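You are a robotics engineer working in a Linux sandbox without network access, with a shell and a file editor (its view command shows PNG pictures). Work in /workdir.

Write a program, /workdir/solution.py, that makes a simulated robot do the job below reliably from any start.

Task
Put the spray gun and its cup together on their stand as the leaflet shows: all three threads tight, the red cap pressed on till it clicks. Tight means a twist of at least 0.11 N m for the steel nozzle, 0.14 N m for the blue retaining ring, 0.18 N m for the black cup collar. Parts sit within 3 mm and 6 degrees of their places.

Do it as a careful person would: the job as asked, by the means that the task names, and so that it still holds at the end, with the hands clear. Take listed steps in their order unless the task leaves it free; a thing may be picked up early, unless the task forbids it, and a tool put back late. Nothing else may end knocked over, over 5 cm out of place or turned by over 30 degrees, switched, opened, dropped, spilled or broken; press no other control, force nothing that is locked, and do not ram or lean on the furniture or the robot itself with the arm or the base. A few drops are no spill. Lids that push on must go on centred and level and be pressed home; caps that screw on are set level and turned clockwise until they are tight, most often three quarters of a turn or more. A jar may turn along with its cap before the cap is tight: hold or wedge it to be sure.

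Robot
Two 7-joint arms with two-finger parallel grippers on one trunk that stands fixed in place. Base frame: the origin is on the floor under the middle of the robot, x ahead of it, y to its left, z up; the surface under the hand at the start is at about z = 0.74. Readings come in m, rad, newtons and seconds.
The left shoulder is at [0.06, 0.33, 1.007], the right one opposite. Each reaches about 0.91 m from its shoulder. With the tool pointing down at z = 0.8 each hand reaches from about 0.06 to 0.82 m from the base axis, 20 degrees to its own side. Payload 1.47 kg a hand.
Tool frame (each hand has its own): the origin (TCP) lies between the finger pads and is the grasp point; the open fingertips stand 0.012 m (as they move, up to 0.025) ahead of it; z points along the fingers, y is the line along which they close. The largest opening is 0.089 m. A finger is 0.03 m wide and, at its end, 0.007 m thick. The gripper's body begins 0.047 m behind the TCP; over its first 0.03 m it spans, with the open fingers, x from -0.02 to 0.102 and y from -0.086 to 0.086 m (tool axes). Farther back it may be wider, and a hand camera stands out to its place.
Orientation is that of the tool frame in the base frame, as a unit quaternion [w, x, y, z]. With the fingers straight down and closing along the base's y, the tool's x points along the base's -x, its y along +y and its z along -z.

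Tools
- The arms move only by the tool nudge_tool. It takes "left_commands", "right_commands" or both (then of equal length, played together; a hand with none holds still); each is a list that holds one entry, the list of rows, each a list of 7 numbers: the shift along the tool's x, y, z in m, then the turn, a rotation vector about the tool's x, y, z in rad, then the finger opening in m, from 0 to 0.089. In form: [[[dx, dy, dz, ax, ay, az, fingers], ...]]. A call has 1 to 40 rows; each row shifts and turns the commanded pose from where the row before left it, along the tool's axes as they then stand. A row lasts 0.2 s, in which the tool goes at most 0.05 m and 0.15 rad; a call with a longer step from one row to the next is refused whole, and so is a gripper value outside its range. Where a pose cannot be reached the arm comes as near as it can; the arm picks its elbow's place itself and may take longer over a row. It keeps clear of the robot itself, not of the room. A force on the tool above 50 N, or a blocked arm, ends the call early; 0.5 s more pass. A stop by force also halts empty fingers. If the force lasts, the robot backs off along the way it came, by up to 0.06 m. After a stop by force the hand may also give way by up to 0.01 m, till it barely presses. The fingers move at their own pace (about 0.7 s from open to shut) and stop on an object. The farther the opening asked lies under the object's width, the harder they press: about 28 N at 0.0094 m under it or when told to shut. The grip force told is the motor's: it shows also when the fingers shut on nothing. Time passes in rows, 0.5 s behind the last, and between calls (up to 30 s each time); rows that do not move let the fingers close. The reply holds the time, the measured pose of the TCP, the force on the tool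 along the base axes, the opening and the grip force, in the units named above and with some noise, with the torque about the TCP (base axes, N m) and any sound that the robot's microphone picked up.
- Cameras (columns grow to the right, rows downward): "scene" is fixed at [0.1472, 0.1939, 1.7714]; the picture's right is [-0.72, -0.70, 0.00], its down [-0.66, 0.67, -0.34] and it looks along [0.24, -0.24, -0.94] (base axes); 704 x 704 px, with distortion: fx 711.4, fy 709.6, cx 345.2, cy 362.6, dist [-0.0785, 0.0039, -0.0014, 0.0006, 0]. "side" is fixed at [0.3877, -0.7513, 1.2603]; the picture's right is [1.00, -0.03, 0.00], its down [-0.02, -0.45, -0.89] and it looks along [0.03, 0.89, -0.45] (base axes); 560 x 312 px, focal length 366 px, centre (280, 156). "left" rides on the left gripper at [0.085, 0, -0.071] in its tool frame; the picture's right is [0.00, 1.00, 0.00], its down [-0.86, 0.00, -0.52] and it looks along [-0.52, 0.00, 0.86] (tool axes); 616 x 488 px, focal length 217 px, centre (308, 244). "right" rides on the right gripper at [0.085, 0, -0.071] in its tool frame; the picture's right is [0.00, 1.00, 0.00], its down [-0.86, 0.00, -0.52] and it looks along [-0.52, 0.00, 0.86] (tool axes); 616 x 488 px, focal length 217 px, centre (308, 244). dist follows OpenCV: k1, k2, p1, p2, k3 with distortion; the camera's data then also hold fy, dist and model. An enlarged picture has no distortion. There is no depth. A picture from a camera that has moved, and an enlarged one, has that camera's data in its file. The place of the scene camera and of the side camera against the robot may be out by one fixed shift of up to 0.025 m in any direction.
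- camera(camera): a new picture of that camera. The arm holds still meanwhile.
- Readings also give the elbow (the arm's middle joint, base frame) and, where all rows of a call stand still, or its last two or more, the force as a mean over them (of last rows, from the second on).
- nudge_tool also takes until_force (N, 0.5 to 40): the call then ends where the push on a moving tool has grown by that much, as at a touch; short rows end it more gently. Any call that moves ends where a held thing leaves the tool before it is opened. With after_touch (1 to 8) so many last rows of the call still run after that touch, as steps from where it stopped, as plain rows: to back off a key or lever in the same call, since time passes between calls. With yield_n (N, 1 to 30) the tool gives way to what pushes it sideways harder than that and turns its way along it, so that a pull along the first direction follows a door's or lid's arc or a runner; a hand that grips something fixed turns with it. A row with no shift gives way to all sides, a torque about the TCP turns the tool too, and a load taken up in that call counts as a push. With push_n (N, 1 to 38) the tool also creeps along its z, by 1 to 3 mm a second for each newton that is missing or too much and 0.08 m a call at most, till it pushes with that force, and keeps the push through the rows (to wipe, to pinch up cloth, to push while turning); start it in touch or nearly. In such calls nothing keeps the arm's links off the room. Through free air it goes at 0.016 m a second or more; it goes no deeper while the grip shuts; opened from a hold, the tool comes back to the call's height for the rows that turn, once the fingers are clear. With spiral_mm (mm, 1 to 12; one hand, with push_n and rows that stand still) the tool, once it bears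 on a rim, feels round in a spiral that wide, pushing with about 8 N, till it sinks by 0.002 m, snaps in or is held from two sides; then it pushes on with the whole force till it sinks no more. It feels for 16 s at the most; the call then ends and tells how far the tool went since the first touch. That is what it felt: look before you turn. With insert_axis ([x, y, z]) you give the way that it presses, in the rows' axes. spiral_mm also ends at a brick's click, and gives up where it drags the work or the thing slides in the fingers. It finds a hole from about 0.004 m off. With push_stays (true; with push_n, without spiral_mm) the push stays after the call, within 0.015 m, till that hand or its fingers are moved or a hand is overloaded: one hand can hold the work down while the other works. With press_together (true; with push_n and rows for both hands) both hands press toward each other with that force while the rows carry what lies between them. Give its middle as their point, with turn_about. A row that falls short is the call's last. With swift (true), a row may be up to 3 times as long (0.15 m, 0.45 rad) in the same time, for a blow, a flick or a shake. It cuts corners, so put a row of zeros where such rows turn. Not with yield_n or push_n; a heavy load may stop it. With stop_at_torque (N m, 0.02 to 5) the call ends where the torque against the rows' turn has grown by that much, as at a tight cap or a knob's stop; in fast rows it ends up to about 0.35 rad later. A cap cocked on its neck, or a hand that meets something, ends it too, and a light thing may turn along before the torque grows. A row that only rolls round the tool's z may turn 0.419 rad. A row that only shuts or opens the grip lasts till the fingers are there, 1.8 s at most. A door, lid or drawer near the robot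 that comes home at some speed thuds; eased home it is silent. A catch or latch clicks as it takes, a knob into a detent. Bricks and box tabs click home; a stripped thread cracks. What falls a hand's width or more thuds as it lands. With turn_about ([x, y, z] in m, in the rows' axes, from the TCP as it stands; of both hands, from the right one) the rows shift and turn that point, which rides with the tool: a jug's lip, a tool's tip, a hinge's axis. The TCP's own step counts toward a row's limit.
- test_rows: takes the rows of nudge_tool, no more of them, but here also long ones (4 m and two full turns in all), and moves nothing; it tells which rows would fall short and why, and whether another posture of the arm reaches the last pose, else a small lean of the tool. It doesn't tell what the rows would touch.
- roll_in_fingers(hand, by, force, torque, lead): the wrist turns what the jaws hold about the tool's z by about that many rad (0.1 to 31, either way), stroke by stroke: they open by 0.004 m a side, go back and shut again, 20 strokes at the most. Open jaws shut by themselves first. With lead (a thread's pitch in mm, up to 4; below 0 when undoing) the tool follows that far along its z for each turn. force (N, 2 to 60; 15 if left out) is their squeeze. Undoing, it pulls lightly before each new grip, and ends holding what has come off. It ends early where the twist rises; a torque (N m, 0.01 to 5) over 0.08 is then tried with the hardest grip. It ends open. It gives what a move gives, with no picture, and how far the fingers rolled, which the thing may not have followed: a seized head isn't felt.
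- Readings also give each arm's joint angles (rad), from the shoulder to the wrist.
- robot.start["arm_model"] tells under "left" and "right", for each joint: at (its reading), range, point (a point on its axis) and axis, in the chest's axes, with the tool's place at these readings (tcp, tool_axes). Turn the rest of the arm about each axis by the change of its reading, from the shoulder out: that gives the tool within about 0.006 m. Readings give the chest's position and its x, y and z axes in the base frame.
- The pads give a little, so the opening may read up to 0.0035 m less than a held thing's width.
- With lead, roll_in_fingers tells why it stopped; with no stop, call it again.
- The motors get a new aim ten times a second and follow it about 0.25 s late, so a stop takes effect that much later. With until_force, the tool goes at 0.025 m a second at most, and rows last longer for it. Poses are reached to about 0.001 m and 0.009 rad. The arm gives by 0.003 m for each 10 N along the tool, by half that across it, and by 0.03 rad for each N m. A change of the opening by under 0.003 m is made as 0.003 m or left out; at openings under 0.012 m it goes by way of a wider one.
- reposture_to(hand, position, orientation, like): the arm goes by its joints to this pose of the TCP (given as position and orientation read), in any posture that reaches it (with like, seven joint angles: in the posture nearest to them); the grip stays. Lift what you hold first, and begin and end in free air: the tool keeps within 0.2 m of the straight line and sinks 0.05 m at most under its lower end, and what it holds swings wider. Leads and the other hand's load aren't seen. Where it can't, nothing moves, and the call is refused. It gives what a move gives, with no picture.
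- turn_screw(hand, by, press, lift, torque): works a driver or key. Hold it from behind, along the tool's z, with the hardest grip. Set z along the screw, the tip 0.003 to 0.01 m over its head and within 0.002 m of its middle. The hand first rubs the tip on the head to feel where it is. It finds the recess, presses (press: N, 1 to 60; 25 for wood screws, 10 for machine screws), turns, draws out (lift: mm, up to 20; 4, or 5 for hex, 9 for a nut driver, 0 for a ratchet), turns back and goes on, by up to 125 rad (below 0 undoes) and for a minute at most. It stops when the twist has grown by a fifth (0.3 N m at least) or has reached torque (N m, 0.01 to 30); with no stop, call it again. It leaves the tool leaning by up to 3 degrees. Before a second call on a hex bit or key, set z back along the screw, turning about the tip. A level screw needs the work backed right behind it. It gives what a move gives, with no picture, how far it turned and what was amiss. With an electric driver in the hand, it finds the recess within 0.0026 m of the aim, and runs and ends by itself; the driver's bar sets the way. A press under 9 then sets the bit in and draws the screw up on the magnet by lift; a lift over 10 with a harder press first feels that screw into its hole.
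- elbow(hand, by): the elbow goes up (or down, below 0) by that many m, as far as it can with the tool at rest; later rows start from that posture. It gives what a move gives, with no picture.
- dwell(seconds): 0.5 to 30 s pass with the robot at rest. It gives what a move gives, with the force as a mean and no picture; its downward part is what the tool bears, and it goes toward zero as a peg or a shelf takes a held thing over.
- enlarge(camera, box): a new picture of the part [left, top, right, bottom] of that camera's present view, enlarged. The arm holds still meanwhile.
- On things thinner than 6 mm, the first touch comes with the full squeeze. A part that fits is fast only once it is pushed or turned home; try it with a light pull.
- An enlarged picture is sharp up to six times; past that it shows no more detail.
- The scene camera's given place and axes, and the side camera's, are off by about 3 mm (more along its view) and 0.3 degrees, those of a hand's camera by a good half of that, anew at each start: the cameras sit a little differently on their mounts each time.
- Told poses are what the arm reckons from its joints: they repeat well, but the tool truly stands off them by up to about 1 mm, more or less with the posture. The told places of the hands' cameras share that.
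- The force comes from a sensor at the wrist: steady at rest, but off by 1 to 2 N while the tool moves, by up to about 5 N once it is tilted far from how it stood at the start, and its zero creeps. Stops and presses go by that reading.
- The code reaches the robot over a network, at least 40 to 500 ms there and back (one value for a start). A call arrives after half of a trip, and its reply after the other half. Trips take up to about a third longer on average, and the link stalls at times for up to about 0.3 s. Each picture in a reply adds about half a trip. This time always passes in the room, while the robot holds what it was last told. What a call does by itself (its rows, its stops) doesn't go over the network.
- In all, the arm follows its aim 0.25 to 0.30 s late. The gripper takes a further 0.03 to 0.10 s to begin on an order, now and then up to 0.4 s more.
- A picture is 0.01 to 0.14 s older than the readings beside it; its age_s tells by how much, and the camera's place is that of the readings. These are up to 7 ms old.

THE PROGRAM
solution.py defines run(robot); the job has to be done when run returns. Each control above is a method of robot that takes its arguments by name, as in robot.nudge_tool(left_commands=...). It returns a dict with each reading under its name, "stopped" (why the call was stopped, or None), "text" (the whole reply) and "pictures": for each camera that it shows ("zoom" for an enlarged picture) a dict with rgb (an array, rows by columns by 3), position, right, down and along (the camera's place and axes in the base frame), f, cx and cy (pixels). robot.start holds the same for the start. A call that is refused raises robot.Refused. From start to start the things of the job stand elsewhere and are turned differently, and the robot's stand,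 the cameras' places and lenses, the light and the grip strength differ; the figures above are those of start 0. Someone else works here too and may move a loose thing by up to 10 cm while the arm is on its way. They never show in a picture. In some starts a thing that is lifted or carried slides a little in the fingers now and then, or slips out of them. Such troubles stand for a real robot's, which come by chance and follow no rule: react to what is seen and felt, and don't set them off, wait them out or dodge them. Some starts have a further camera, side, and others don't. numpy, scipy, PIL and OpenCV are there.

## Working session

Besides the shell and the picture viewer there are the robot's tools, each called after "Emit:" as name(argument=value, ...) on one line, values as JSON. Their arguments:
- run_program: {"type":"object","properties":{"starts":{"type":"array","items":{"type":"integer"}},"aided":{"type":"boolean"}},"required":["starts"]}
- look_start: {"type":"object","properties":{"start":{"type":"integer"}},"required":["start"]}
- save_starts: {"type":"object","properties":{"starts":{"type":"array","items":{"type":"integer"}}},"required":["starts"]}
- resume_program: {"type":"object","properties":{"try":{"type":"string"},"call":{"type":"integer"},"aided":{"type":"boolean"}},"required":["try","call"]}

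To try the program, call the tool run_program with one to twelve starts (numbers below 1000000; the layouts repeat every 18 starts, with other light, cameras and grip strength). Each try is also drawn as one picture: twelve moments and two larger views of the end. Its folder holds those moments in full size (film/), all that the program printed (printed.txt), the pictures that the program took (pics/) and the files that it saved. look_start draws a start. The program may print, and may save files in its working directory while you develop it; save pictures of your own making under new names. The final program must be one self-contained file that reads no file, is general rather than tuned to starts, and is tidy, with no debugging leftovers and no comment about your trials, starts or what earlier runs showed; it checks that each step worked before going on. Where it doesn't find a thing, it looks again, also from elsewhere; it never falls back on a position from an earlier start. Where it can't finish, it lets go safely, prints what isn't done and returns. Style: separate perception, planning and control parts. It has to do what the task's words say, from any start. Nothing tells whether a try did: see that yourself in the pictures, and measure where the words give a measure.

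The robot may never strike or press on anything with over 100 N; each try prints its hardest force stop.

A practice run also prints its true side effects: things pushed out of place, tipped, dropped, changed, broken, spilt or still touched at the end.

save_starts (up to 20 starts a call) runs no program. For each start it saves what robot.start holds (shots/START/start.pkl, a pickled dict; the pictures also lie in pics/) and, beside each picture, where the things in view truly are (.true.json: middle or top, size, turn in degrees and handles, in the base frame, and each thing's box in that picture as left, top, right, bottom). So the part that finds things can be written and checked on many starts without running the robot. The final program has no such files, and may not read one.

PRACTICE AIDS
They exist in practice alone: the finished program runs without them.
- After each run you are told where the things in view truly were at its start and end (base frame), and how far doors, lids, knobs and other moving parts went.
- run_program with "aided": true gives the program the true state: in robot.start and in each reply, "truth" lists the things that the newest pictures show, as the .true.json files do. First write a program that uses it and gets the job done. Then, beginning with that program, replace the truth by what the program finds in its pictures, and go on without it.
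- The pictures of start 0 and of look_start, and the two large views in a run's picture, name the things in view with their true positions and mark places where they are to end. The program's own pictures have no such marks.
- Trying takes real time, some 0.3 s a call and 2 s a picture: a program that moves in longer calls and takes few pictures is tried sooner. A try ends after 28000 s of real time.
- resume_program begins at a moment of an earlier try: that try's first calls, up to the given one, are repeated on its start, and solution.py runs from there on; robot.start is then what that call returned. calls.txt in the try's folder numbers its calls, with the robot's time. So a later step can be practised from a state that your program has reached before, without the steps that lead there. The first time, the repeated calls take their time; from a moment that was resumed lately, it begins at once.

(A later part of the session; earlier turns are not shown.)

```bash
cd /workdir && cat src/m_job.py
```

```text
# =============================================================================
# Control: moving about the bench and keeping track of it
# =============================================================================

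SURVEY_PLACES = {"left": (0.49, 0.22, 1.15), "right": (0.49, -0.14, 1.15)}
SURVEY_SHIFTS = ((0, 0, 0), (0.04, 0.04, 0), (0.06, -0.04, 0), (-0.03, 0.02, 0))
INSPECTION_ROLLS = (1.2, np.pi, 2 * np.pi - 1.2)
SWING_SAG = 0.05
PARKING_PLACES = {"left": (0.33, 0.42, 1.08), "right": (0.33, -0.42, 1.08)}


@dataclass
class Load:
    """A part in a hand."""

    arm: Arm
    part: Part
    taken_at: Pose          # the tool's pose as the fingers closed
    gripped: Pose           # the part's pose in the tool's frame at that time
    width: float
    marks: Marks = None
    slide: float = 0.0

    @property
    def held(self):
        return self.gripped * Pose(-UP * self.slide)

    @property
    def tips(self):
        return self.held.inward([0, 0, fingertip_lead(self.width)])[2]

    @property
    def pose(self):
        return self.arm.pose * self.held

    def tool_for(self, pose):
        return pose * self.held.inverse()

    def look(self):
        return self.arm.look_at(self.pose.outward(self.part.middle), self.part.size + 0.008)


class Station:
    """Both arms at the bench: they look it over, fetch parts and set them down."""

    def __init__(self, robot):
        self.link = Link(robot)
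        self.arms = [Arm(self.link, side) for side in ("left", "right")]
        self.reaches = [arm.reach for arm in self.arms]
        self.survey_shifts = cycle(SURVEY_SHIFTS)
        self.bench = None
        self.homes = {}         # the gun and the seat, as each arm reckons them
        self.load = None
        self.doubted = {}       # parts that may not stand upright, with the places where they were last
        self.steepest = STEEPEST_RELEASE

    # ---- moving about ----

    def cross(self, arm, goal, hang=0.025):
        """Go to a pose by way of the travel height. Straight moves let the elbow drift out; a swing brings it up."""
        def above(pose, level):
            return [arm.reach.drawn_in(pose.at_height(level))] if pose.origin[2] < level - 3 * MM else []

        far = norm((goal.origin - arm.pose.origin)[:2]) > 0.05
        swings = arm.elbow_is_out or max(goal.tilt, arm.pose.tilt) > STEEP_LEAN or (far and self.load is None)
        level = TRAVEL + hang + SWING_SAG * swings
        for pose in above(arm.pose, level):
            arm.move(pose)
        if swings:
            arm.swing([*above(goal, level), goal][0])
        arm.move(*above(goal, TRAVEL + hang), goal)

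    def hover(self, arm, point, roll):
        self.cross(arm, arm.reach.drawn_in(arm.reach.pose([*point[:2], TRAVEL + 0.025], roll)))

    def park(self, arm):
        place = PARKING_PLACES[arm.side]
        if norm(arm.pose.origin - place) > 0.02:
            self.cross(arm, arm.reach.pose(place, np.clip(arm.roll, ROLLS[0], ROLLS[-1])))

    def other(self, arm):
        return self.arms[arm is self.arms[0]]

    def nearest_arm(self, point):
        return min(self.arms, key=lambda arm: norm(arm.reach.shoulder - point))

    # ---- looking the bench over ----

    def overviews(self):
        """A picture of the whole bench from each hand; each time from other places."""
        shift = next(self.survey_shifts)
        for arm in sorted(self.arms, key=lambda arm: arm.pose.origin[2]):
            self.cross(arm, Pose(SURVEY_PLACES[arm.side], TOOL_DOWN).shifted(shift))
        return [Overview(arm.tiles()) for arm in self.arms]

    def calibrate(self, arm, overview):
        """Find the camera's error on its mount, and the gun and the seat, by looking at them from all round."""
        self.park(self.other(arm))
        gun, seat = self.bench.home("gun"), self.bench.home("seat")
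        views = [(overview, GUN_HEAD), (overview, CUP_SEAT)]
        rolls = np.linspace(0.6, 2 * np.pi - 0.6, 4)
        for roll in rolls if arm.roll < np.pi else rolls[::-1]:
            self.hover(arm, (gun + seat) / 2, roll)
            views += [(arm.look_at(gun - 0.01 * UP, 0.03), GUN_HEAD), (arm.look_at(seat, 0.045), CUP_SEAT)]
        result = calibrate(views, gun, seat)
        if result is None:
            raise Trouble("the views of the stand do not agree")
        arm.mount_error, (gun, seat) = result
        self.homes[arm] = {"gun": gun, "seat": seat}

    def map_bench(self):
        overviews = self.overviews()
        stand = find_stand(overviews)
        if stand is None:
            raise Trouble("the stand was not found")
        self.bench = Bench(stand)
        for arm, overview in zip(self.arms, overviews):
            self.calibrate(arm, overview)
            overview.camera = overview.corrected(arm.mount_error)
        gun, seat = (np.mean([self.homes[arm][name] for arm in self.arms], axis=0) for name in ("gun", "seat"))
        self.bench.stand = Pose(gun * [1, 1, 0], turn(UP * np.arctan2(*(seat - gun)[1::-1])))
        self.bench.survey(overviews, LEAFLET_ORDER)
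        if len(self.bench.loose) < len(LEAFLET_ORDER):
            self.survey()

    def survey(self):
        upright = [part for part in LEAFLET_ORDER if not self.bench.is_on_stand(part) and part not in self.doubted]
        self.bench.survey(self.overviews(), upright)

    def doubt(self, part, place):
        self.bench.loose.pop(part, None)
        self.doubted[part] = place

    # ---- fetching a part ----

    def plan_grasp(self, part, foot, upright_only=False):
        return plan_grasp(part, foot, self.bench.home(part.home), self.bench.obstacles(part), self.reaches,
                          [arm.roll for arm in self.arms], upright_only)

    def sight(self, arm, part, views, slack):
        """Add a close view of a loose part and correct its place by it."""
        foot = self.bench.loose.pop(part).origin
        views.append(arm.look_at(foot + part.middle, part.size + slack))
        heights, others = self.bench.heights_for(part, foot), self.bench.solids_near(foot)
        fit = measure_part(views, part, Pose(foot), slack, heights, others)
        if fit is None:
            self.doubted[part] = foot
            raise Trouble(f"the {part.name} is not where it was")
        self.bench.loose[part] = fit.pose
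        return fit.pose.origin

    def arm_with(self, reach):
        return self.arms[self.reaches.index(reach)]

    def take(self, part, grasp=None):
        """Pick a loose part up and lift it to the travel height."""
        foot = self.bench.loose[part].origin
        grasp = grasp or self.with_room(part, foot, lambda: self.plan_grasp(part, foot))
        if grasp is None:
            self.doubt(part, foot)
            raise Trouble(f"there is no room for the fingers at the {part.name}")
        arm = self.arm_with(grasp.reach)
        self.park(self.other(arm))
        arm.asked_opening = grasp.opening
        self.cross(arm, grasp.gate(foot))
        views = []
        arm.move(grasp.near(self.sight(arm, part, views, 0.012)))
        foot = self.sight(arm, part, views, 0.004)
        self.close_on(arm, grasp, Pose(foot, turn(UP * horn_heading(views, Pose(foot))) if part is AIR_CAP else None))
        del self.bench.loose[part]
        arm.move(arm.pose.shifted(UP * 0.015), grasp.near(foot).shifted(UP * 0.005), grasp.gate(foot))

    def with_room(self, part, point, plan):
        """Plan a hold on a part; if there is no room for the fingers, set the loose parts next to it aside."""
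        gaps = {other: norm((pose.origin - point)[:2]) - other.shape.radius - part.size
                for other, pose in self.bench.loose.items() if other is not part}
        hold = plan()
        for other in sorted(gaps, key=gaps.get):
            grasp = hold is None and gaps[other] < 0.03 and self.plan_grasp(other, self.bench.loose[other].origin)
            if grasp:
                self.take(other, grasp)
                self.set_aside()
                hold = plan()
        return hold

    def close_on(self, arm, grasp, pose):
        """Go down round a part from the near pose and grip it."""
        part, foot = grasp.part, pose.origin
        arm.settle(grasp.near(foot), 1.5 * MM)
        if not arm.feel(grasp.holding(foot), 8, 5 * MM):
            arm.settle(grasp.holding(foot), (0.35 if part.twist else 0.6) * MM)
        if norm(arm.pose.origin - grasp.holding(foot).origin) < 2 * MM:
            arm.set_opening(part.width - SQUEEZE)
        if not (arm.grips and part.fits_between(arm.opening)):
            arm.set_opening(grasp.opening)
            arm.move(grasp.near(foot))
            raise Trouble(f"the fingers did not close on the {part.name}")
        self.load = Load(arm, part, arm.pose, arm.pose.inverse() * pose, part.width)
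        self.load.gripped.origin[1] = 0
        self.load.marks = Marks(self.load.look(), part.shape, self.load.pose)

    def check_grip(self):
        if not (self.load.arm.grips and self.load.part.fits_between(self.load.arm.opening)):
            raise Trouble(f"the {self.load.part.name} has slipped")

    def follow_slide(self):
        """See how far the held part has slid down in the fingers; tells whether it still hangs straight."""
        self.check_grip()
        load = self.load
        slide, match = load.marks.slide(load.look())
        if match > 0.22:
            load.slide = slide if abs(slide) > 0.8 * MM else 0.0
        return match > 0.22 and load.slide < (load.part.grip_top - load.part.tips) / 2

    # ---- setting it down ----

    def carry(self, pose):
        hang = max(self.load.arm.pose.origin[2] - self.load.pose.origin[2], 0.025)
        self.cross(self.load.arm, self.load.tool_for(pose), hang)

    def let_go(self):
        """Open the hand and draw it clear of the part."""
        arm, part = self.load.arm, self.load.part
        arm.set_opening(part.width + 2 * FINGER_GAP)
        self.load = None
        arm.back_off(part.shape.height - part.tips + 0.016)

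    def set_aside(self):
        """Put the held part down on a free place of the bench, on its foot if the hand can turn it so far.

        If there is no such place, it goes back to where it was taken, and the hand leans less from then on.
        """
        load, arm, part = self.load, self.load.arm, self.load.part
        release = plan_release(part, load.held, load.width, self.steepest)
        obstacles = self.bench.obstacles()
        for spot in free_spots(part, self.bench, arm.reach):
            tool = plan_setting_down(part, load.held, release, spot, obstacles, arm.reach, arm.roll)
            if tool and self.plan_grasp(part, spot, upright_only=True):
                break
        else:
            tool, release = load.taken_at, replace(release, opening=load.width + 0.008, stands=False)
            self.steepest = max(self.steepest - 0.4, STEEP_LEAN)
        self.cross(arm, tool.shifted(UP * 0.025), max(release.height, 0.025))
        arm.feel(tool.shifted(-UP * 0.005), 3)
        arm.set_opening(release.opening)
        if release.stands:
            self.bench.loose[part] = Pose([*load.pose.origin[:2], BENCH])
        else:
            self.doubted[part] = load.pose.outward(part.middle)
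        self.load = None
        arm.move(arm.reach.drawn_in(arm.pose.shifted(UP * (part.shape.height + 0.02))))

    def empty_hand(self):
        """Put down what a hand holds after trouble; whether held or lost, it may have tipped."""
        load = self.load
        if load:
            if load.arm.grips:
                self.set_aside()
            self.doubt(load.part, load.pose.outward(load.part.middle))
            self.load = None

    # ---- standing a fallen part up ----

    def inspect(self, part, places):
        """The pose of a part that is near one of some places, in whatever attitude."""
        for place in places:
            arm = self.nearest_arm(place)
            self.park(self.other(arm))
            arm.asked_opening, views = 0.03, []
            for roll in INSPECTION_ROLLS[::1 if arm.roll < np.pi else -1]:
                self.hover(arm, place, roll)
                views.append(arm.look_at(place * [1, 1, 0] + UP * (BENCH + part.size), part.size + 0.03))
            pose = fit_anyhow(views, part, place, 0.02, self.bench.solids_near(place))
            if pose:
                self.bench.forget_clutter(pose.outward(part.middle), part.size + 0.012)
                return pose
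            self.bench.searched[part].append(place)
        raise Trouble(f"the {part.name} was not found")

    def pinch(self, part, pose, reach, tool, pinch):
        """Grip a fallen part and lift it off the bench."""
        arm, above = self.arm_with(reach), reach.drawn_in(tool.shifted(way_up(tool) * (2 * part.size + 0.01)))
        self.park(self.other(arm))
        arm.asked_opening = pinch.opening
        self.cross(arm, above)
        arm.settle(tool.shifted(way_up(tool) * 0.02))
        if not arm.feel(tool, 4, 4 * MM):
            arm.settle(tool, 0.6 * MM)
        if norm(arm.pose.origin - tool.origin) < 3 * MM:
            arm.set_opening(pinch.width - SQUEEZE)
        if arm.grips and abs(arm.opening - pinch.width) < 0.004:
            self.load = Load(arm, part, arm.pose, arm.pose.inverse() * pose, pinch.width)
        else:
            arm.set_opening(pinch.opening)
        arm.move(above)
        if self.load is None:
            raise Trouble(f"the fingers did not close on the fallen {part.name}")

    def draw_out(self, part, pose):
        """Roll a part out of a tight place under the shut fingertips."""
        plan = plan_drawing_out(part, pose, self.bench.obstacles(), self.reaches)
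        if plan is None:
            raise Trouble(f"there is no room for the fingers at the fallen {part.name}")
        reach, tool, stroke = plan
        arm = self.arm_with(reach)
        self.park(self.other(arm))
        arm.asked_opening = 0.0
        self.cross(arm, tool.shifted(UP * 0.015))
        if arm.feel(tool.shifted(-UP * 0.003), 3):
            arm.play(arm.rows([arm.pose.shifted(stroke)], 2 * MM) + arm.still(2), push_n=4)
        arm.move(arm.pose.shifted(UP * 0.02))
        return pose.outward(part.middle) + stroke / 2

    def stand_up(self, part):
        """Find a lost or doubted part, and turn and move it till it is seen to stand where it can be taken."""
        places = self.bench.places_to_search(part, self.doubted.pop(part, self.bench.home(part.home)))
        for _ in range(7):
            pose = self.inspect(part, places)
            middle = pose.outward(part.middle)
            standing = self.bench.standing(part, middle - part.middle)
            if pose.tilt < 0.09 and (part.reversible or pose.axes[2, 2] > 0) and self.plan_grasp(part, standing.origin):
                self.doubted.pop(part, None)
                self.bench.loose[part] = standing
                return
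            self.doubt(part, middle)
            hold = self.with_room(
                part, middle, lambda: plan_pinch(part, pose, self.bench.obstacles(), self.reaches, self.steepest))
< truncated lines 330-347 >
...: None):
    """Do a step; after trouble, recover and do it again, a few times."""
    for attempt in range(ATTEMPTS):
        try:
            if attempt:
                recover()
            return step()
        except Trouble as trouble:
            if attempt == ATTEMPTS - 1:
                raise
            print(f"Trying again: {trouble}.")


class Job(Station):
    """Puts the parts together."""

    @property
    def unfitted(self):
        return [part for part in LEAFLET_ORDER if not (self.bench and part in self.bench.fitted)]

    def assemble(self):
        persist(self.map_bench)
        for part in LEAFLET_ORDER:
            self.install(part)

    def install(self, part):
        """Fit a part, and before it any earlier one that has come off again."""
        def step():
            while part in self.unfitted:
                self.fit(self.unfitted[0])

        self.survey_shifts = cycle(SURVEY_SHIFTS)
        persist(step, self.recover)

    def fit(self, part):
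        """Bring a part to its place unless it has got there already, fasten it and see that it sits."""
        if not self.is_in_place(part):
            self.bring(part)
        self.doubt(part, self.bench.home(part.home))
        if part in (AIR_CAP, RING):     # the ring may turn the air cap on its way down
            self.align_horns()
        if part.twist or part is RED_CAP:
            self.fasten(part)
        if part is COLLAR:
            self.tighten_collar()
        if not self.sits(part):
            raise Trouble(f"the {part.name} does not sit in its place")
        self.bench.fitted.append(part)

    def recover(self):
        load = self.load
        home = load and load.part.home
        stuck = load and self.is_over(home, load.pose.origin) and load.pose.origin[2] < self.bench.top_at(home)
        self.empty_hand()
        if stuck:
            self.recheck(home)
        self.survey()

    def retire(self):
        """Put down what is still held and draw both hands clear."""
        for step in [self.empty_hand] + [lambda arm=arm: self.park(arm) for arm in self.arms]:
            try:
                step()
            except Trouble as trouble:
                print(f"While clearing up: {trouble}.")

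    # ---- checking what is on the stand ----

    def is_over(self, home, point):
        return norm((point - self.bench.home(home))[:2]) < 0.012

    def hand_at(self, home):
        """The arm whose hand is over the gun or the seat; if there is none, the nearer one goes there."""
        point = self.bench.home(home)
        there = [arm for arm in self.arms if self.is_over(home, arm.pose.origin)]
        arm = there[0] if there else self.nearest_arm(point)
        self.park(self.other(arm))
        if not there:
            self.hover(arm, point, 0.6)
        return arm

    def sits(self, part):
        """See whether a part sits in its place, if need be from several sides."""
        self.bench.loose.pop(part, None)
        self.doubted.pop(part, None)
        if part is SPRING:              # hidden in the gun's bore; the height at which the needle sits tells of it
            return True
        arm = self.hand_at(part.home)
        place = Pose(self.homes[arm][part.home] + UP * part.rest)
        for roll in (None, 1.5, np.pi, 4.8):
            if roll:
                self.hover(arm, place.origin, roll)
            view = arm.look_at(place.outward(part.middle), max(part.size + 0.012, 0.03))
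            rise, support = height_on_axis(view, part, place, self.bench.solids_near(place.origin))
            if support > 0.4 and abs(rise) < 3.3 * MM:
                return True
        if support > 0.5:
            self.bench.loose[part] = place.shifted(UP * rise)
        else:
            self.doubted[part] = place.origin
        return False

    def is_in_place(self, part):
        """Does a part bear on what takes it already? One that was lost over its place may have fallen into it."""
        if part is not SPRING and part in self.doubted and self.is_over(part.home, self.doubted[part]):
            if self.sits(part):
                return True
        bears = self.bench.home(part.home)[2] + part.bearing
        return self.bench.is_on_stand(part) and self.bench.loose[part].origin[2] < bears + 0.0025

    def recheck(self, home):
        """A part that was drawn off again may have taken along those that were fitted before it."""
        for part in reversed(LEAFLET_ORDER):
            if part.home == home and part in self.bench.fitted:
                self.bench.fitted.remove(part)
                if self.sits(part):
                    self.bench.fitted.append(part)
                    return

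    # ---- bringing a part to its place ----

    def bring(self, part):
        place = self.fetch(part)
        self.carry(place.at_height(self.bench.top_at(part.home) + 0.010))
        if not self.follow_slide():
            raise Trouble(f"the {part.name} has shifted in the fingers")
        self.link.sounds.clear()
        self.lower(place)
        self.let_go()

    def fetch(self, part):
        """Take a part in such a way that the hand can fit it; returns the pose in which it goes to its place."""
        for _ in range(2):
            if part not in self.bench.loose:
                self.stand_up(part)
            self.take(part)
            place = self.plan_fitting(self.load)
            if place:
                return place
            self.set_aside()
        raise Trouble(f"the hand does not reach the place of the {part.name}")

    def plan_fitting(self, load):
        """The pose in which a held part goes to its place; None if the hand cannot bring it there as it holds it."""
        arm, part = load.arm, load.part
        if load.taken_at.tilt > 0.05:
            return None
        foot = self.homes[arm][part.home] + UP * max(part.rest, part.room - load.tips)
        options = {"sweep": COLLAR_STROKE} if part is COLLAR else {}
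        if part is AIR_CAP:
            options = {"headings": self.bench.stand_heading + np.array([0, np.pi])}
        rise = self.bench.top_at(part.home) + 0.010 - foot[2]
        return plan_placing(part, load.held, foot, self.bench.obstacles(), arm.reach, arm.roll, rise, **options)

    def lower(self, place):
        """Lower the held part from over its place till it bears on what takes it or the fingers have no room."""
        load, arm, part = self.load, self.load.arm, self.load.part
        home = self.homes[arm][part.home][2]
        bears = home + part.bearing
        arm.settle(load.tool_for(place.at_height(self.bench.top_at(part.home) + 0.004)))
        for _ in range(3):
            lowest = home + part.room - load.tips
            touched = arm.feel(load.tool_for(place.at_height(max(bears - 0.003, lowest))), 5)
            straight = not touched or self.follow_slide()
            self.check_grip()
            if load.pose.origin[2] < max(bears, lowest) + part.settles:
                return
            if not straight:
                break
            arm.play(arm.still(3), push_n=6, spiral_mm=3)
            place = load.pose
        raise Trouble(f"the {part.name} does not go on")

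    def align_horns(self):
        """Turn the air cap on the gun, by its top, till its horns lie along the stand."""
        arm = self.hand_at("gun")
        place = Pose(self.homes[arm]["gun"] + UP * AIR_CAP.rest)
        grasp = Grasp(arm.reach, arm.reach.pose(place.origin, arm.roll).axes, 0.0, AIR_CAP, tips=0.016)
        for _ in range(4):
            arm.asked_opening = max(arm.asked_opening, grasp.opening)
            arm.move(grasp.near(place.origin))
            view = arm.look_at(place.outward(AIR_CAP.middle), 0.03)
            error = wrap(horn_heading([view], place) - self.bench.stand_heading, np.pi)
            if abs(error) < np.radians(2.5):
                return
            self.close_on(arm, grasp, place)
            try:
                arm.move(Pose(place.origin, turn(-UP * error)) * Pose(-place.origin) * arm.pose)
            finally:
                self.let_go()
        raise Trouble("the air cap's horns do not lie along the stand")

    # ---- fastening it ----

    def fasten(self, part):
        """Screw or press a part home. It is not lifted again, for its thread may have caught."""
        self.grip_in_place(part)
        try:
            {COLLAR: self.run_collar_down, RED_CAP: self.press_on}.get(part, self.screw_on_gun)()
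        finally:
            if self.load:
                self.let_go()

    def grip_in_place(self, part):
        """Grip a part that has settled on what takes it, from a side that leaves room to fasten it."""
        arm = self.hand_at(part.home)
        foot = self.homes[arm][part.home] + UP * part.bearing
        grasp = Grasp(arm.reach, arm.reach.pose(foot, arm.roll).axes, 0.0, part, part.tips)
        tool = grasp.holding(foot)
        load = Load(arm, part, tool, tool.inverse() * Pose(foot), part.width)
        place = self.plan_fitting(load)
        if place is None:
            raise Trouble(f"there is no room for the fingers at the {part.name}")
        grasp.axes, arm.asked_opening = load.tool_for(place).axes, grasp.opening
        self.cross(arm, grasp.near(foot))
        self.close_on(arm, grasp, Pose(foot))

    # ---- the threads on the gun ----

    def roll_on(self, angle, torque):
        """Turn the held part in the fingers; tells how far, and whether the twist rose to the torque."""
        arm = self.load.arm
        reply = self.link.call("roll_in_fingers", hand=arm.side, by=angle, force=20, lead=PITCH / MM, torque=torque)
        arm.asked_opening = self.load.part.width + 2 * FINGER_GAP
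        return reply.get("fingers rolled", 0.0), "torque asked" in (reply["stopped"] or "")

    def screw_on_gun(self):
        """Screw a part tight; one that binds too early, or not at all, is turned back to start again."""
        arm, part = self.load.arm, self.load.part
        turned, tight = 0.0, False
        for _ in range(4):
            rolled, tight = self.roll_on(max(THREAD_TURN + 2 - turned, 2), 1.3 * part.twist)
            turned += rolled
            if tight:
                break
        for _ in range(2):
            tight |= self.roll_on(0.6, 1.9 * part.twist)[1]
        if not tight or turned < THREAD_TURN - 3:
            for _ in range(2):
                self.link.call("roll_in_fingers", hand=arm.side, by=-THREAD_TURN / 2 - 1, force=20, lead=-PITCH / MM)
            raise Trouble(f"the {part.name} did not screw home")

    # ---- the collar ----

    def run_collar_down(self):
        """Spin the collar down its thread, pressing a little so that the cup stays behind."""
        def rows(count, opening, advance=0.0, angle=0.0):
            return [[0, 0, advance / count, 0, 0, angle / count, opening]] * count

        arm, press, lead = self.load.arm, 0.002, PITCH * COLLAR_STROKE / (2 * np.pi)
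        shut, clear = COLLAR.width - 0.007, COLLAR.width + 0.008
        forth = rows(1, shut) + rows(1, shut, press) + rows(6, shut, angle=COLLAR_STROKE) + rows(1, shut, lead - press)
        back = rows(1, shut) + rows(1, clear) + rows(5, clear, angle=-COLLAR_STROKE) + rows(1, clear)
        for stroke in range(int(THREAD_TURN / COLLAR_STROKE) + 2):
            if arm.play(back + forth if stroke else forth):
                break

    def tighten_collar(self):
        """One hand holds the cup while the other turns the collar tight."""
        turner = self.nearest_arm(self.bench.home("seat"))
        holder = self.other(turner)
        hold = plan_cup_hold(self.bench.stand, self.homes[holder]["seat"])
        before = hold.shifted(-hold.axes[:, 2] * 0.055)
        self.park(turner)
        holder.asked_opening = CUP.width + 0.018
        self.cross(holder, before)
        try:
            if holder.feel(hold, 6, 5 * MM):
                raise Trouble("the fingers met something at the cup")
            holder.set_opening(CUP.width - 0.008)
            self.turn_collar(turner, holder, hold)
        finally:
            holder.set_opening(CUP.width + 0.018)
            holder.move(before)
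            self.park(holder)

    def turn_collar(self, turner, holder, hold):
        collar = self.homes[turner]["seat"] + UP * COLLAR.rest
        grips = [plan_collar_hold(hold, collar, angle) for angle in np.arange(-0.35, 0.36, 0.07)]
        above = grips[0].shifted(-grips[0].axes[:, 2] * 0.045)
        turner.asked_opening = COLLAR.width + 0.010
        self.cross(turner, above)
        try:
            if turner.feel(grips[0], 6, 5 * MM):
                raise Trouble("the fingers met something at the collar")
            if not any(self.collar_stroke(turner, holder, grips) for _ in range(30)):
                raise Trouble("the collar did not get tight")
        finally:
            turner.set_opening(COLLAR.width + 0.010)
            turner.move(above)
            self.park(turner)

    def collar_stroke(self, turner, holder, grips):
        """Turn the collar through the grips step by step; tells whether both wrists felt it get tight."""
        turner.asked_opening = COLLAR.width + 0.010
        turner.play(turner.still(2))
        turner.move(grips[0])
        unloaded, twists = turner.twist - holder.twist, [0.0]
        turner.set_opening(0)
        for grip, next_grip in zip(grips, grips[1:]):
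            move = grip.inverse() * next_grip
            turner.play([[*move.origin.tolist(), *turn_vector(move.axes).tolist(), 0]])
            twists.append((turner.twist - holder.twist - unloaded) / 2)
            if min(twists[-2:]) > 1.6 * COLLAR.twist:
                return True
        return False

    # ---- the red cap ----

    def push_till_click(self, arm, forces):
        for force in forces:
            if not self.link.heard_click:
                arm.play(arm.still(8), push_n=force)
        return self.link.heard_click

    def press_on(self):
        """Press the cap till it clicks: first in the grip and, if that is too weak, with the fingertips on its top."""
        arm, cap = self.load.arm, self.load.pose
        arm.set_opening(0)
        clicked = self.push_till_click(arm, (11, 14))
        self.let_go()
        if not clicked:
            arm.set_opening(0)
            on_top = Pose(cap.origin + UP * (RED_CAP.shape.height + fingertip_lead(0)), arm.pose.axes)
            arm.move(on_top.shifted(UP * 0.006))
            arm.feel(on_top.shifted(-UP * 0.003), 4)
            clicked = self.push_till_click(arm, (18, 25, 32))
            arm.back_off(0.015)
        if not clicked:
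            raise Trouble("the red cap did not click")


def run(robot):
    job = Job(robot)
    try:
        job.assemble()
    except Trouble as trouble:
        print(f"Giving up: {trouble}.")
    job.retire()
    unfitted = ", ".join(part.name for part in job.unfitted)
    print(f"Not fitted and fastened: {unfitted}." if unfitted else "The gun and its cup are assembled.")
```

```bash
cd /workdir && sed -n 325,350p src/m_job.py && cat src/b_parts.py && cat src/k_arm.py
```

```text
                self.bench.loose[part] = standing
                return
            self.doubt(part, middle)
            hold = self.with_room(
                part, middle, lambda: plan_pinch(part, pose, self.bench.obstacles(), self.reaches, self.steepest))
            if hold:
                self.pinch(part, pose, *hold)
                self.empty_hand()
            else:
                self.doubt(part, self.draw_out(part, pose))
            places = [self.doubted[part]]
        raise Trouble(f"the {part.name} does not stand")


# =============================================================================
# Control: the job
# =============================================================================

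ATTEMPTS = 7
COLLAR_STROKE = 1.8


def persist(step, recover=lambda: None):
    """Do a step; after trouble, recover and do it again, a few times."""
    for attempt in range(ATTEMPTS):
        try:


# =============================================================================
# The things of the job
# =============================================================================

BENCH = 0.740
PLATE = BENCH + 0.008
NECK = BENCH + 0.144
SEAT_FROM_GUN = 0.105
PITCH = 0.0015
THREAD_TURN = 3 * 2 * np.pi


@dataclass(frozen=True, eq=False)
class Part:
    """A loose part. Lengths are in m; the colour is (brightness, red - green, green - blue) against wood."""

    name: str
    shape: Shape
    colour: tuple
    clarity: float          # share of its outline's edges that a picture usually shows
    width: float            # between the jaws
    tips: float             # height of the fingertips over its foot while it is held
    home: str               # "gun" or "seat"
    rest: float             # height of its foot over that of its home once it is fitted
    entry: float            # height of its foot over that of its home as it starts to go on
    perch: float = 0.0      # height of its foot over the bench where it is kept
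    twist: float = 0.0      # torque that makes its thread tight
    room: float = -1.0      # height over its home down to which the fingertips have room; it slides on by itself
    settles: float = 0.0025     # height over its bearing from which it drops into place when it is let go
    ledge: float = 0.0      # height of a rim of its own that lies under the fingertips
    horns: float = 0.0      # by how much it stands out above its round shape
    reversible: bool = False

    @property
    def middle(self):
        return UP * self.shape.height / 2

    @property
    def bearing(self):
        """Height of its foot over that of its home as it lies on what takes it, before any thread is turned."""
        return self.entry if self.twist else self.rest

    @property
    def size(self):
        """Radius of the ball round its middle that holds it."""
        return float(np.hypot(self.shape.radius, self.shape.height / 2))

    @property
    def grip_top(self):
        """The height up to which it is wide enough for the jaws."""
        radii, heights = self.shape.outline.T
        return heights[radii > self.width / 2 - MM].max()

    @cached_property
    def tipping_angle(self):
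        """The greatest tilt from which it falls back onto its foot."""
        radii, heights = self.shape.outline.T
        return np.arctan2(radii[heights < 2 * MM].max(), self.shape.inner_points(50)[:, 2].mean())

    def colour_misfit(self, tints):
        """Squared distance, in tolerances, of colours from its own."""
        tolerance = np.array([0.17, 0.025, 0.03]) + np.array([0.15, 0.15, 0.2]) * np.hypot(*self.colour[1:])
        return (((tints - self.colour) / tolerance) ** 2).sum(axis=-1)

    def fits_between(self, opening):
        return -0.0035 < opening - self.width < 0.003


GUN_HEAD = Shape([(0, -30), (16.5, -30), (16.5, -18), (7.5, -18), (7.5, -1.2), (6.5, 0), (5.7, 0),
                  (4.9, -1.2), (4.9, -28), (0, -28)])
CUP_SEAT = Shape([(26.3, 0), (30.9, 0), (30.9, 12.8), (29.9, 13.8), (27.9, 13.8), (26.3, 12.3)])
COILS = Shape([(3.2, 0)] + [(4.2, z) for z in np.linspace(0, 24, 17)] + [(3.2, 24)])

HORN_TOP = np.array([(7.1, -3.3, 36.7), (11.6, -3.3, 36.7), (11.6, 3.3, 36.7), (7.1, 3.3, 36.7)]) * MM

# The parts block round the gasket's axis, with x away from the needle: its upper deck, lower deck and rails.
NEEDLE_FROM_GASKET = 0.055
BLOCK_BOXES = np.array([[(-0.125, -0.020, BENCH), (-0.035, 0.020, BENCH + 0.016)],
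                        [(-0.035, -0.020, BENCH), (0.025, 0.020, BENCH + 0.008)],
                        [(-0.008, -0.020, BENCH), (0.008, 0.020, BENCH + 0.016)]])

# In the stand's frame, which has the gun on its z axis and x towards the seat; boxes by low and high corner.
STAND_MIDDLE, STAND_HALF_SIZE = 0.011, np.array([0.139, 0.042])
BENCH_TOP = np.array([(-0.318, -0.330), (0.450, 0.226)])
STAND_BOXES = np.array([[(-0.128, -0.042, BENCH), (0.150, 0.042, PLATE)],
                        [(-0.150, -0.010, 0.775), (-0.110, 0.010, 0.815)],
                        [(-0.115, -0.016, PLATE), (-0.075, 0.016, 0.832)],
                        [(-0.080, -0.012, 0.790), (-0.015, 0.012, 0.845)],
                        [(0.015, -0.011, 0.790), (0.042, 0.011, 0.847)],
                        [(-0.019, -0.019, PLATE), (0.019, 0.019, 0.800)],
                        [(-0.014, -0.014, 0.800), (0.014, 0.014, 0.855)],
                        [(-0.010, 0.010, 0.780), (0.010, 0.030, 0.800)]])

SPRING = Part("needle spring", Shape([(3.2, 0), (4.5, 0), (4.5, 24), (3.2, 24)]),
              (-0.27, -0.07, -0.12), 0.6, 0.009, 0.010, "gun", -0.070, 0.0, room=0.0015, reversible=True)
NEEDLE = Part("paint needle", Shape([(0, 0), (4.5, 0), (4.5, 33), (2, 35), (2, 54), (0.7, 59), (0, 59)]),
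              (-0.72, 0.22, 0.64), 0.6, 0.009, 0.015, "gun", -0.046, 0.0, perch=0.006, room=0.0015)
GASKET = Part("white gasket", Shape([(7.9, 0.6), (15, 0.6), (15, 2.4), (7.9, 2.4)]),
              (0.42, -0.13, -0.20), 0.95, 0.030, -0.004, "gun", -0.018, 0.0, perch=0.016, room=-0.0175,
              reversible=True)
BAFFLE = Part("black baffle ring", Shape([(7.9, 0.7), (15, 0.7), (15, 8.3), (14.3, 9), (7.9, 9)]),
              (-0.63, -0.09, -0.17), 0.87, 0.030, 0.002, "gun", -0.015, 0.0, reversible=True)
NOZZLE = Part("steel nozzle", Shape([(7.7, 0), (10.5, 0), (10.5, 11), (6, 15), (5.2, 21), (1.2, 24), (0, 24),
                                     (0, 8), (7.7, 8)]),
              (-0.25, -0.08, -0.14), 0.72, 0.021, 0.003, "gun", -0.006, -0.0015, twist=0.11)
AIR_CAP = Part("brass air cap", Shape([(11.2, 0), (15.4, 0), (15.4, 4), (13.5, 4), (13.5, 24), (11, 28),
                                       (1.8, 28), (1.8, 22), (11.2, 22)]),
               (-0.38, 0.12, 0.75), 0.75, 0.027, 0.007, "gun", -0.006, 0.005, ledge=0.0045, horns=0.0087)
RING = Part("blue retaining ring", Shape([(17.2, 0), (20.5, 0), (21.4, 1), (21.4, 24.2), (20, 25.8),
                                          (14, 25.8), (14, 22.2), (17.2, 22.2)]),
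            (-0.65, -0.58, -0.62), 0.8, 0.043, 0.005, "gun", -0.024, -0.0195, twist=0.14)
CUP = Part("grey outer cup", Shape([(0, 0), (24, 0), (26, 1.1), (26, 64.1), (23.8, 64.1), (22.9, 62.8),
                                    (22.9, 4.3), (0, 4.3)]),
           (-0.42, -0.12, -0.17), 0.75, 0.051, 0.040, "seat", 0.0, 0.014)
LINER = Part("white cup liner", Shape([(0, 0), (20, 0), (22.4, 3), (22.4, 56), (25.5, 56), (25.5, 58.1),
                                       (20.6, 58.1), (19.9, 56.8), (19.9, 3.4), (0, 3.4)]),
             (0.03, -0.09, -0.14), 0.82, 0.049, 0.044, "seat", 0.008, 0.064, room=0.066)
STRAINER = Part("green strainer", Shape([(16.5, 0), (19.2, 0), (19.2, 6), (25.4, 6), (25.4, 8), (18, 8), (18, 12),
                                         (17, 13), (16, 13), (16, 7), (6, 7), (6, 21), (5, 22), (0, 22), (0, 6),
                                         (16.5, 6)]),
                (-0.35, -0.44, 0.06), 0.75, 0.012, 0.014, "seat", 0.060, 0.066, ledge=0.013)
LID = Part("yellow cup lid", Shape([(18.5, 0), (25.4, 0), (25.4, 3), (21.4, 3), (21.4, 18), (8, 24), (8, 36),
                                    (4.3, 36), (4.3, 22), (18.5, 16)]),
           (-0.18, 0.05, 0.70), 0.85, 0.043, 0.0055, "seat", 0.068, 0.073, ledge=0.004)
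COLLAR = Part("black cup collar", Shape([(26.5, 0), (29.8, 0), (30.1, 1), (30.1, 15.1), (29.2, 16.1), (22.3, 16.1),
                                         (22.3, 12.6), (26.5, 12.6)]),
              (-0.85, -0.08, -0.15), 0.87, 0.060, 0.003, "seat", 0.0577, 0.0622, twist=0.18, settles=0.014)
RED_CAP = Part("red spout cap", Shape([(8.5, 0), (10.9, 0), (10.9, 14.5), (9.5, 16.5), (0, 16.5), (0, 13), (8.5, 13)]),
               (-0.44, 0.70, -0.13), 0.82, 0.022, 0.003, "seat", 0.0968, 0.104)

LEAFLET_ORDER = (SPRING, NEEDLE, GASKET, BAFFLE, NOZZLE, AIR_CAP, RING, CUP, LINER, STRAINER, LID, COLLAR, RED_CAP)


# =============================================================================
# Control: one arm with its hand and camera
# =============================================================================

class Trouble(Exception):
    """A step did not go as planned."""


class Link:
    """The robot's controls, with its newest readings and all that it has heard."""

    def __init__(self, robot):
        self.robot, self.start = robot, robot.start
        self.readings, self.sounds = dict(robot.start), []

    def call(self, control, **arguments):
        try:
            reply = getattr(self.robot, control)(**arguments)
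        except self.robot.Refused as refusal:
            raise Trouble(f"{control} was refused: {refusal}") from refusal
        self.readings.update(reply)
        self.sounds += [line for line in reply["text"].splitlines() if line.startswith("heard")]
        return reply

    @property
    def heard_click(self):
        return any("snap" in sound or "click" in sound for sound in self.sounds)


class Arm:
    """Moves one hand along straight lines and takes pictures with its camera."""

    def __init__(self, link, side):
        self.link, self.side = link, side
        self.reach = Reach(side, link.start["arm_model"][side], link.start["chest position"])
        self.lens = link.start["pictures"][side]
        self.mount_error = np.zeros(6)
        self.asked_opening = min(self.opening, WIDE_OPEN)
        self.camera_in_tool = self.pose.inverse() * Pose(self.lens["position"], camera_axes(self.lens))

    # ---- readings ----

    def reading(self, name):
        return np.array(self.link.readings[f"{self.side}_{name}"], float)

    @property
    def pose(self):
        w, x, y, z = self.reading("orientation")
        return Pose(self.reading("position"), Rotation.from_quat([x, y, z, w]).as_matrix())

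    @property
    def opening(self):
        return float(self.reading("gripper_width"))

    @property
    def grips(self):
        return self.reading("finger_force") > 4 and self.opening > 1.5 * MM

    @property
    def twist(self):
        return float(self.reading("torque")[2])

    @property
    def elbow_is_out(self):
        return abs(self.reading("joint angles")[2]) > 0.8

    @property
    def roll(self):
        """The wrist's roll, with the whole turns taken from its joint."""
        by_joint = np.pi + self.reading("joint angles")[6] * (1 if self.side == "right" else -1)
        return by_joint + wrap(self.reach.roll_of(self.pose) - by_joint)

    # ---- pictures ----

    def _view(self, picture):
        """The camera's place is reckoned from the tool's, so that both share the arm's error."""
        placed = {**picture, "position": self.pose.outward(self.camera_in_tool.origin)}
        return View(placed, self.pose, self.opening, self.mount_error)

    def enlarge(self, centre, width):
        """An enlarged picture of the part of the camera's view that is so many pixels wide."""
        size = np.array(self.lens["rgb"].shape[1::-1])
        half = size * np.clip(width / size[0], 1 / 6, 1) / 2
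        centre = np.clip(centre, half, size - half)
        box = np.round(np.concatenate([centre - half, centre + half])).astype(int).tolist()
        return self._view(self.link.call("enlarge", camera=self.side, box=box)["pictures"]["zoom"])

    def look_at(self, point, radius):
        """An enlarged picture of a ball in space."""
        local = (self.pose * self.camera_in_tool).inward(point)
        depth = max(local[2], 0.03)
        centre = np.array([self.lens["cx"], self.lens["cy"]]) + self.lens["f"] * local[:2] / depth
        return self.enlarge(centre, 2.6 * self.lens["f"] * radius * norm(local) / depth ** 2)

    def tiles(self):
        """Four enlargements that cover the bench from a survey pose."""
        focal, centre = self.lens["f"], np.array([self.lens["cx"], self.lens["cy"]])
        outward = 1 if self.side == "left" else -1
        return [self.enlarge(centre + focal * np.array([across * outward, down]), 0.945 * focal)
                for across in (-0.66, 0.25) for down in (-0.75, -0.105)]

    # ---- motion ----

    def rows(self, waypoints, step=0.04):
        """Rows that lead through the waypoints and keep the wrist within its range."""
        rows, last, roll = [], self.pose, self.roll
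        for goal in waypoints:
            for pose in self.reach.between(last, roll, goal, step):
                move = last.inverse() * pose
                rows.append([*move.origin.tolist(), *turn_vector(move.axes).tolist(), self.asked_opening])
                last = pose
            roll = self.reach.roll_towards(goal, roll)
        return rows

    def still(self, count):
        return [[0.0] * 6 + [self.asked_opening]] * count

    def play(self, rows, **options):
        """Play rows; returns why they were stopped, or None."""
        for first in range(0, len(rows), 40):
            options[f"{self.side}_commands"] = [rows[first:first + 40]]
            stopped = self.link.call("nudge_tool", **options)["stopped"]
            if stopped:
                return stopped
        return None

    def move(self, *waypoints, step=0.04):
        """Go through free air."""
        for _ in range(3):
            stopped = self.play(self.rows(waypoints, step) + self.still(2))
            miss = self.pose.inverse() * waypoints[-1]
            if stopped:
                raise Trouble(f"the {self.side} arm was stopped: {stopped}")
            if norm(miss.origin) < 3 * MM and norm(turn_vector(miss.axes)) < 0.03:
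                return
            waypoints = waypoints[-1:]
        raise Trouble(f"the {self.side} arm fell short by {norm(miss.origin):.3f} m")

    def settle(self, goal, tolerance=0.35 * MM):
        """Come as close to a nearby pose as the joints allow."""
        for _ in range(4):
            miss = self.pose.inverse() * goal
            if norm(miss.origin * [1, 1, 0.5]) < tolerance and norm(turn_vector(miss.axes)) < 0.008:
                return
            self.play(self.rows([goal]) + self.still(1))

    def feel(self, goal, force, step=2 * MM):
        """Go slowly towards a pose till the push has grown by a force; tells whether it did."""
        return self.play(self.rows([goal], step) + self.still(2), until_force=force) is not None

    def back_off(self, distance):
        self.move(self.reach.drawn_in(self.pose.shifted(-self.pose.axes[:, 2] * distance)))

    def swing(self, goal):
        """Go to a pose by the joints, into the posture with the elbow up; the arm stays where it is if it can't."""
        x, y, z, w = Rotation.from_matrix(goal.axes).as_quat()
        with suppress(Trouble):
            self.link.call("reposture_to", hand=self.side, position=goal.origin.tolist(), orientation=[w, x, y, z],
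                           like=self.reach.posture(goal))

    def set_opening(self, opening):
        self.asked_opening = float(np.clip(opening, 0, WIDE_OPEN))
        self.play(self.still(3))
```

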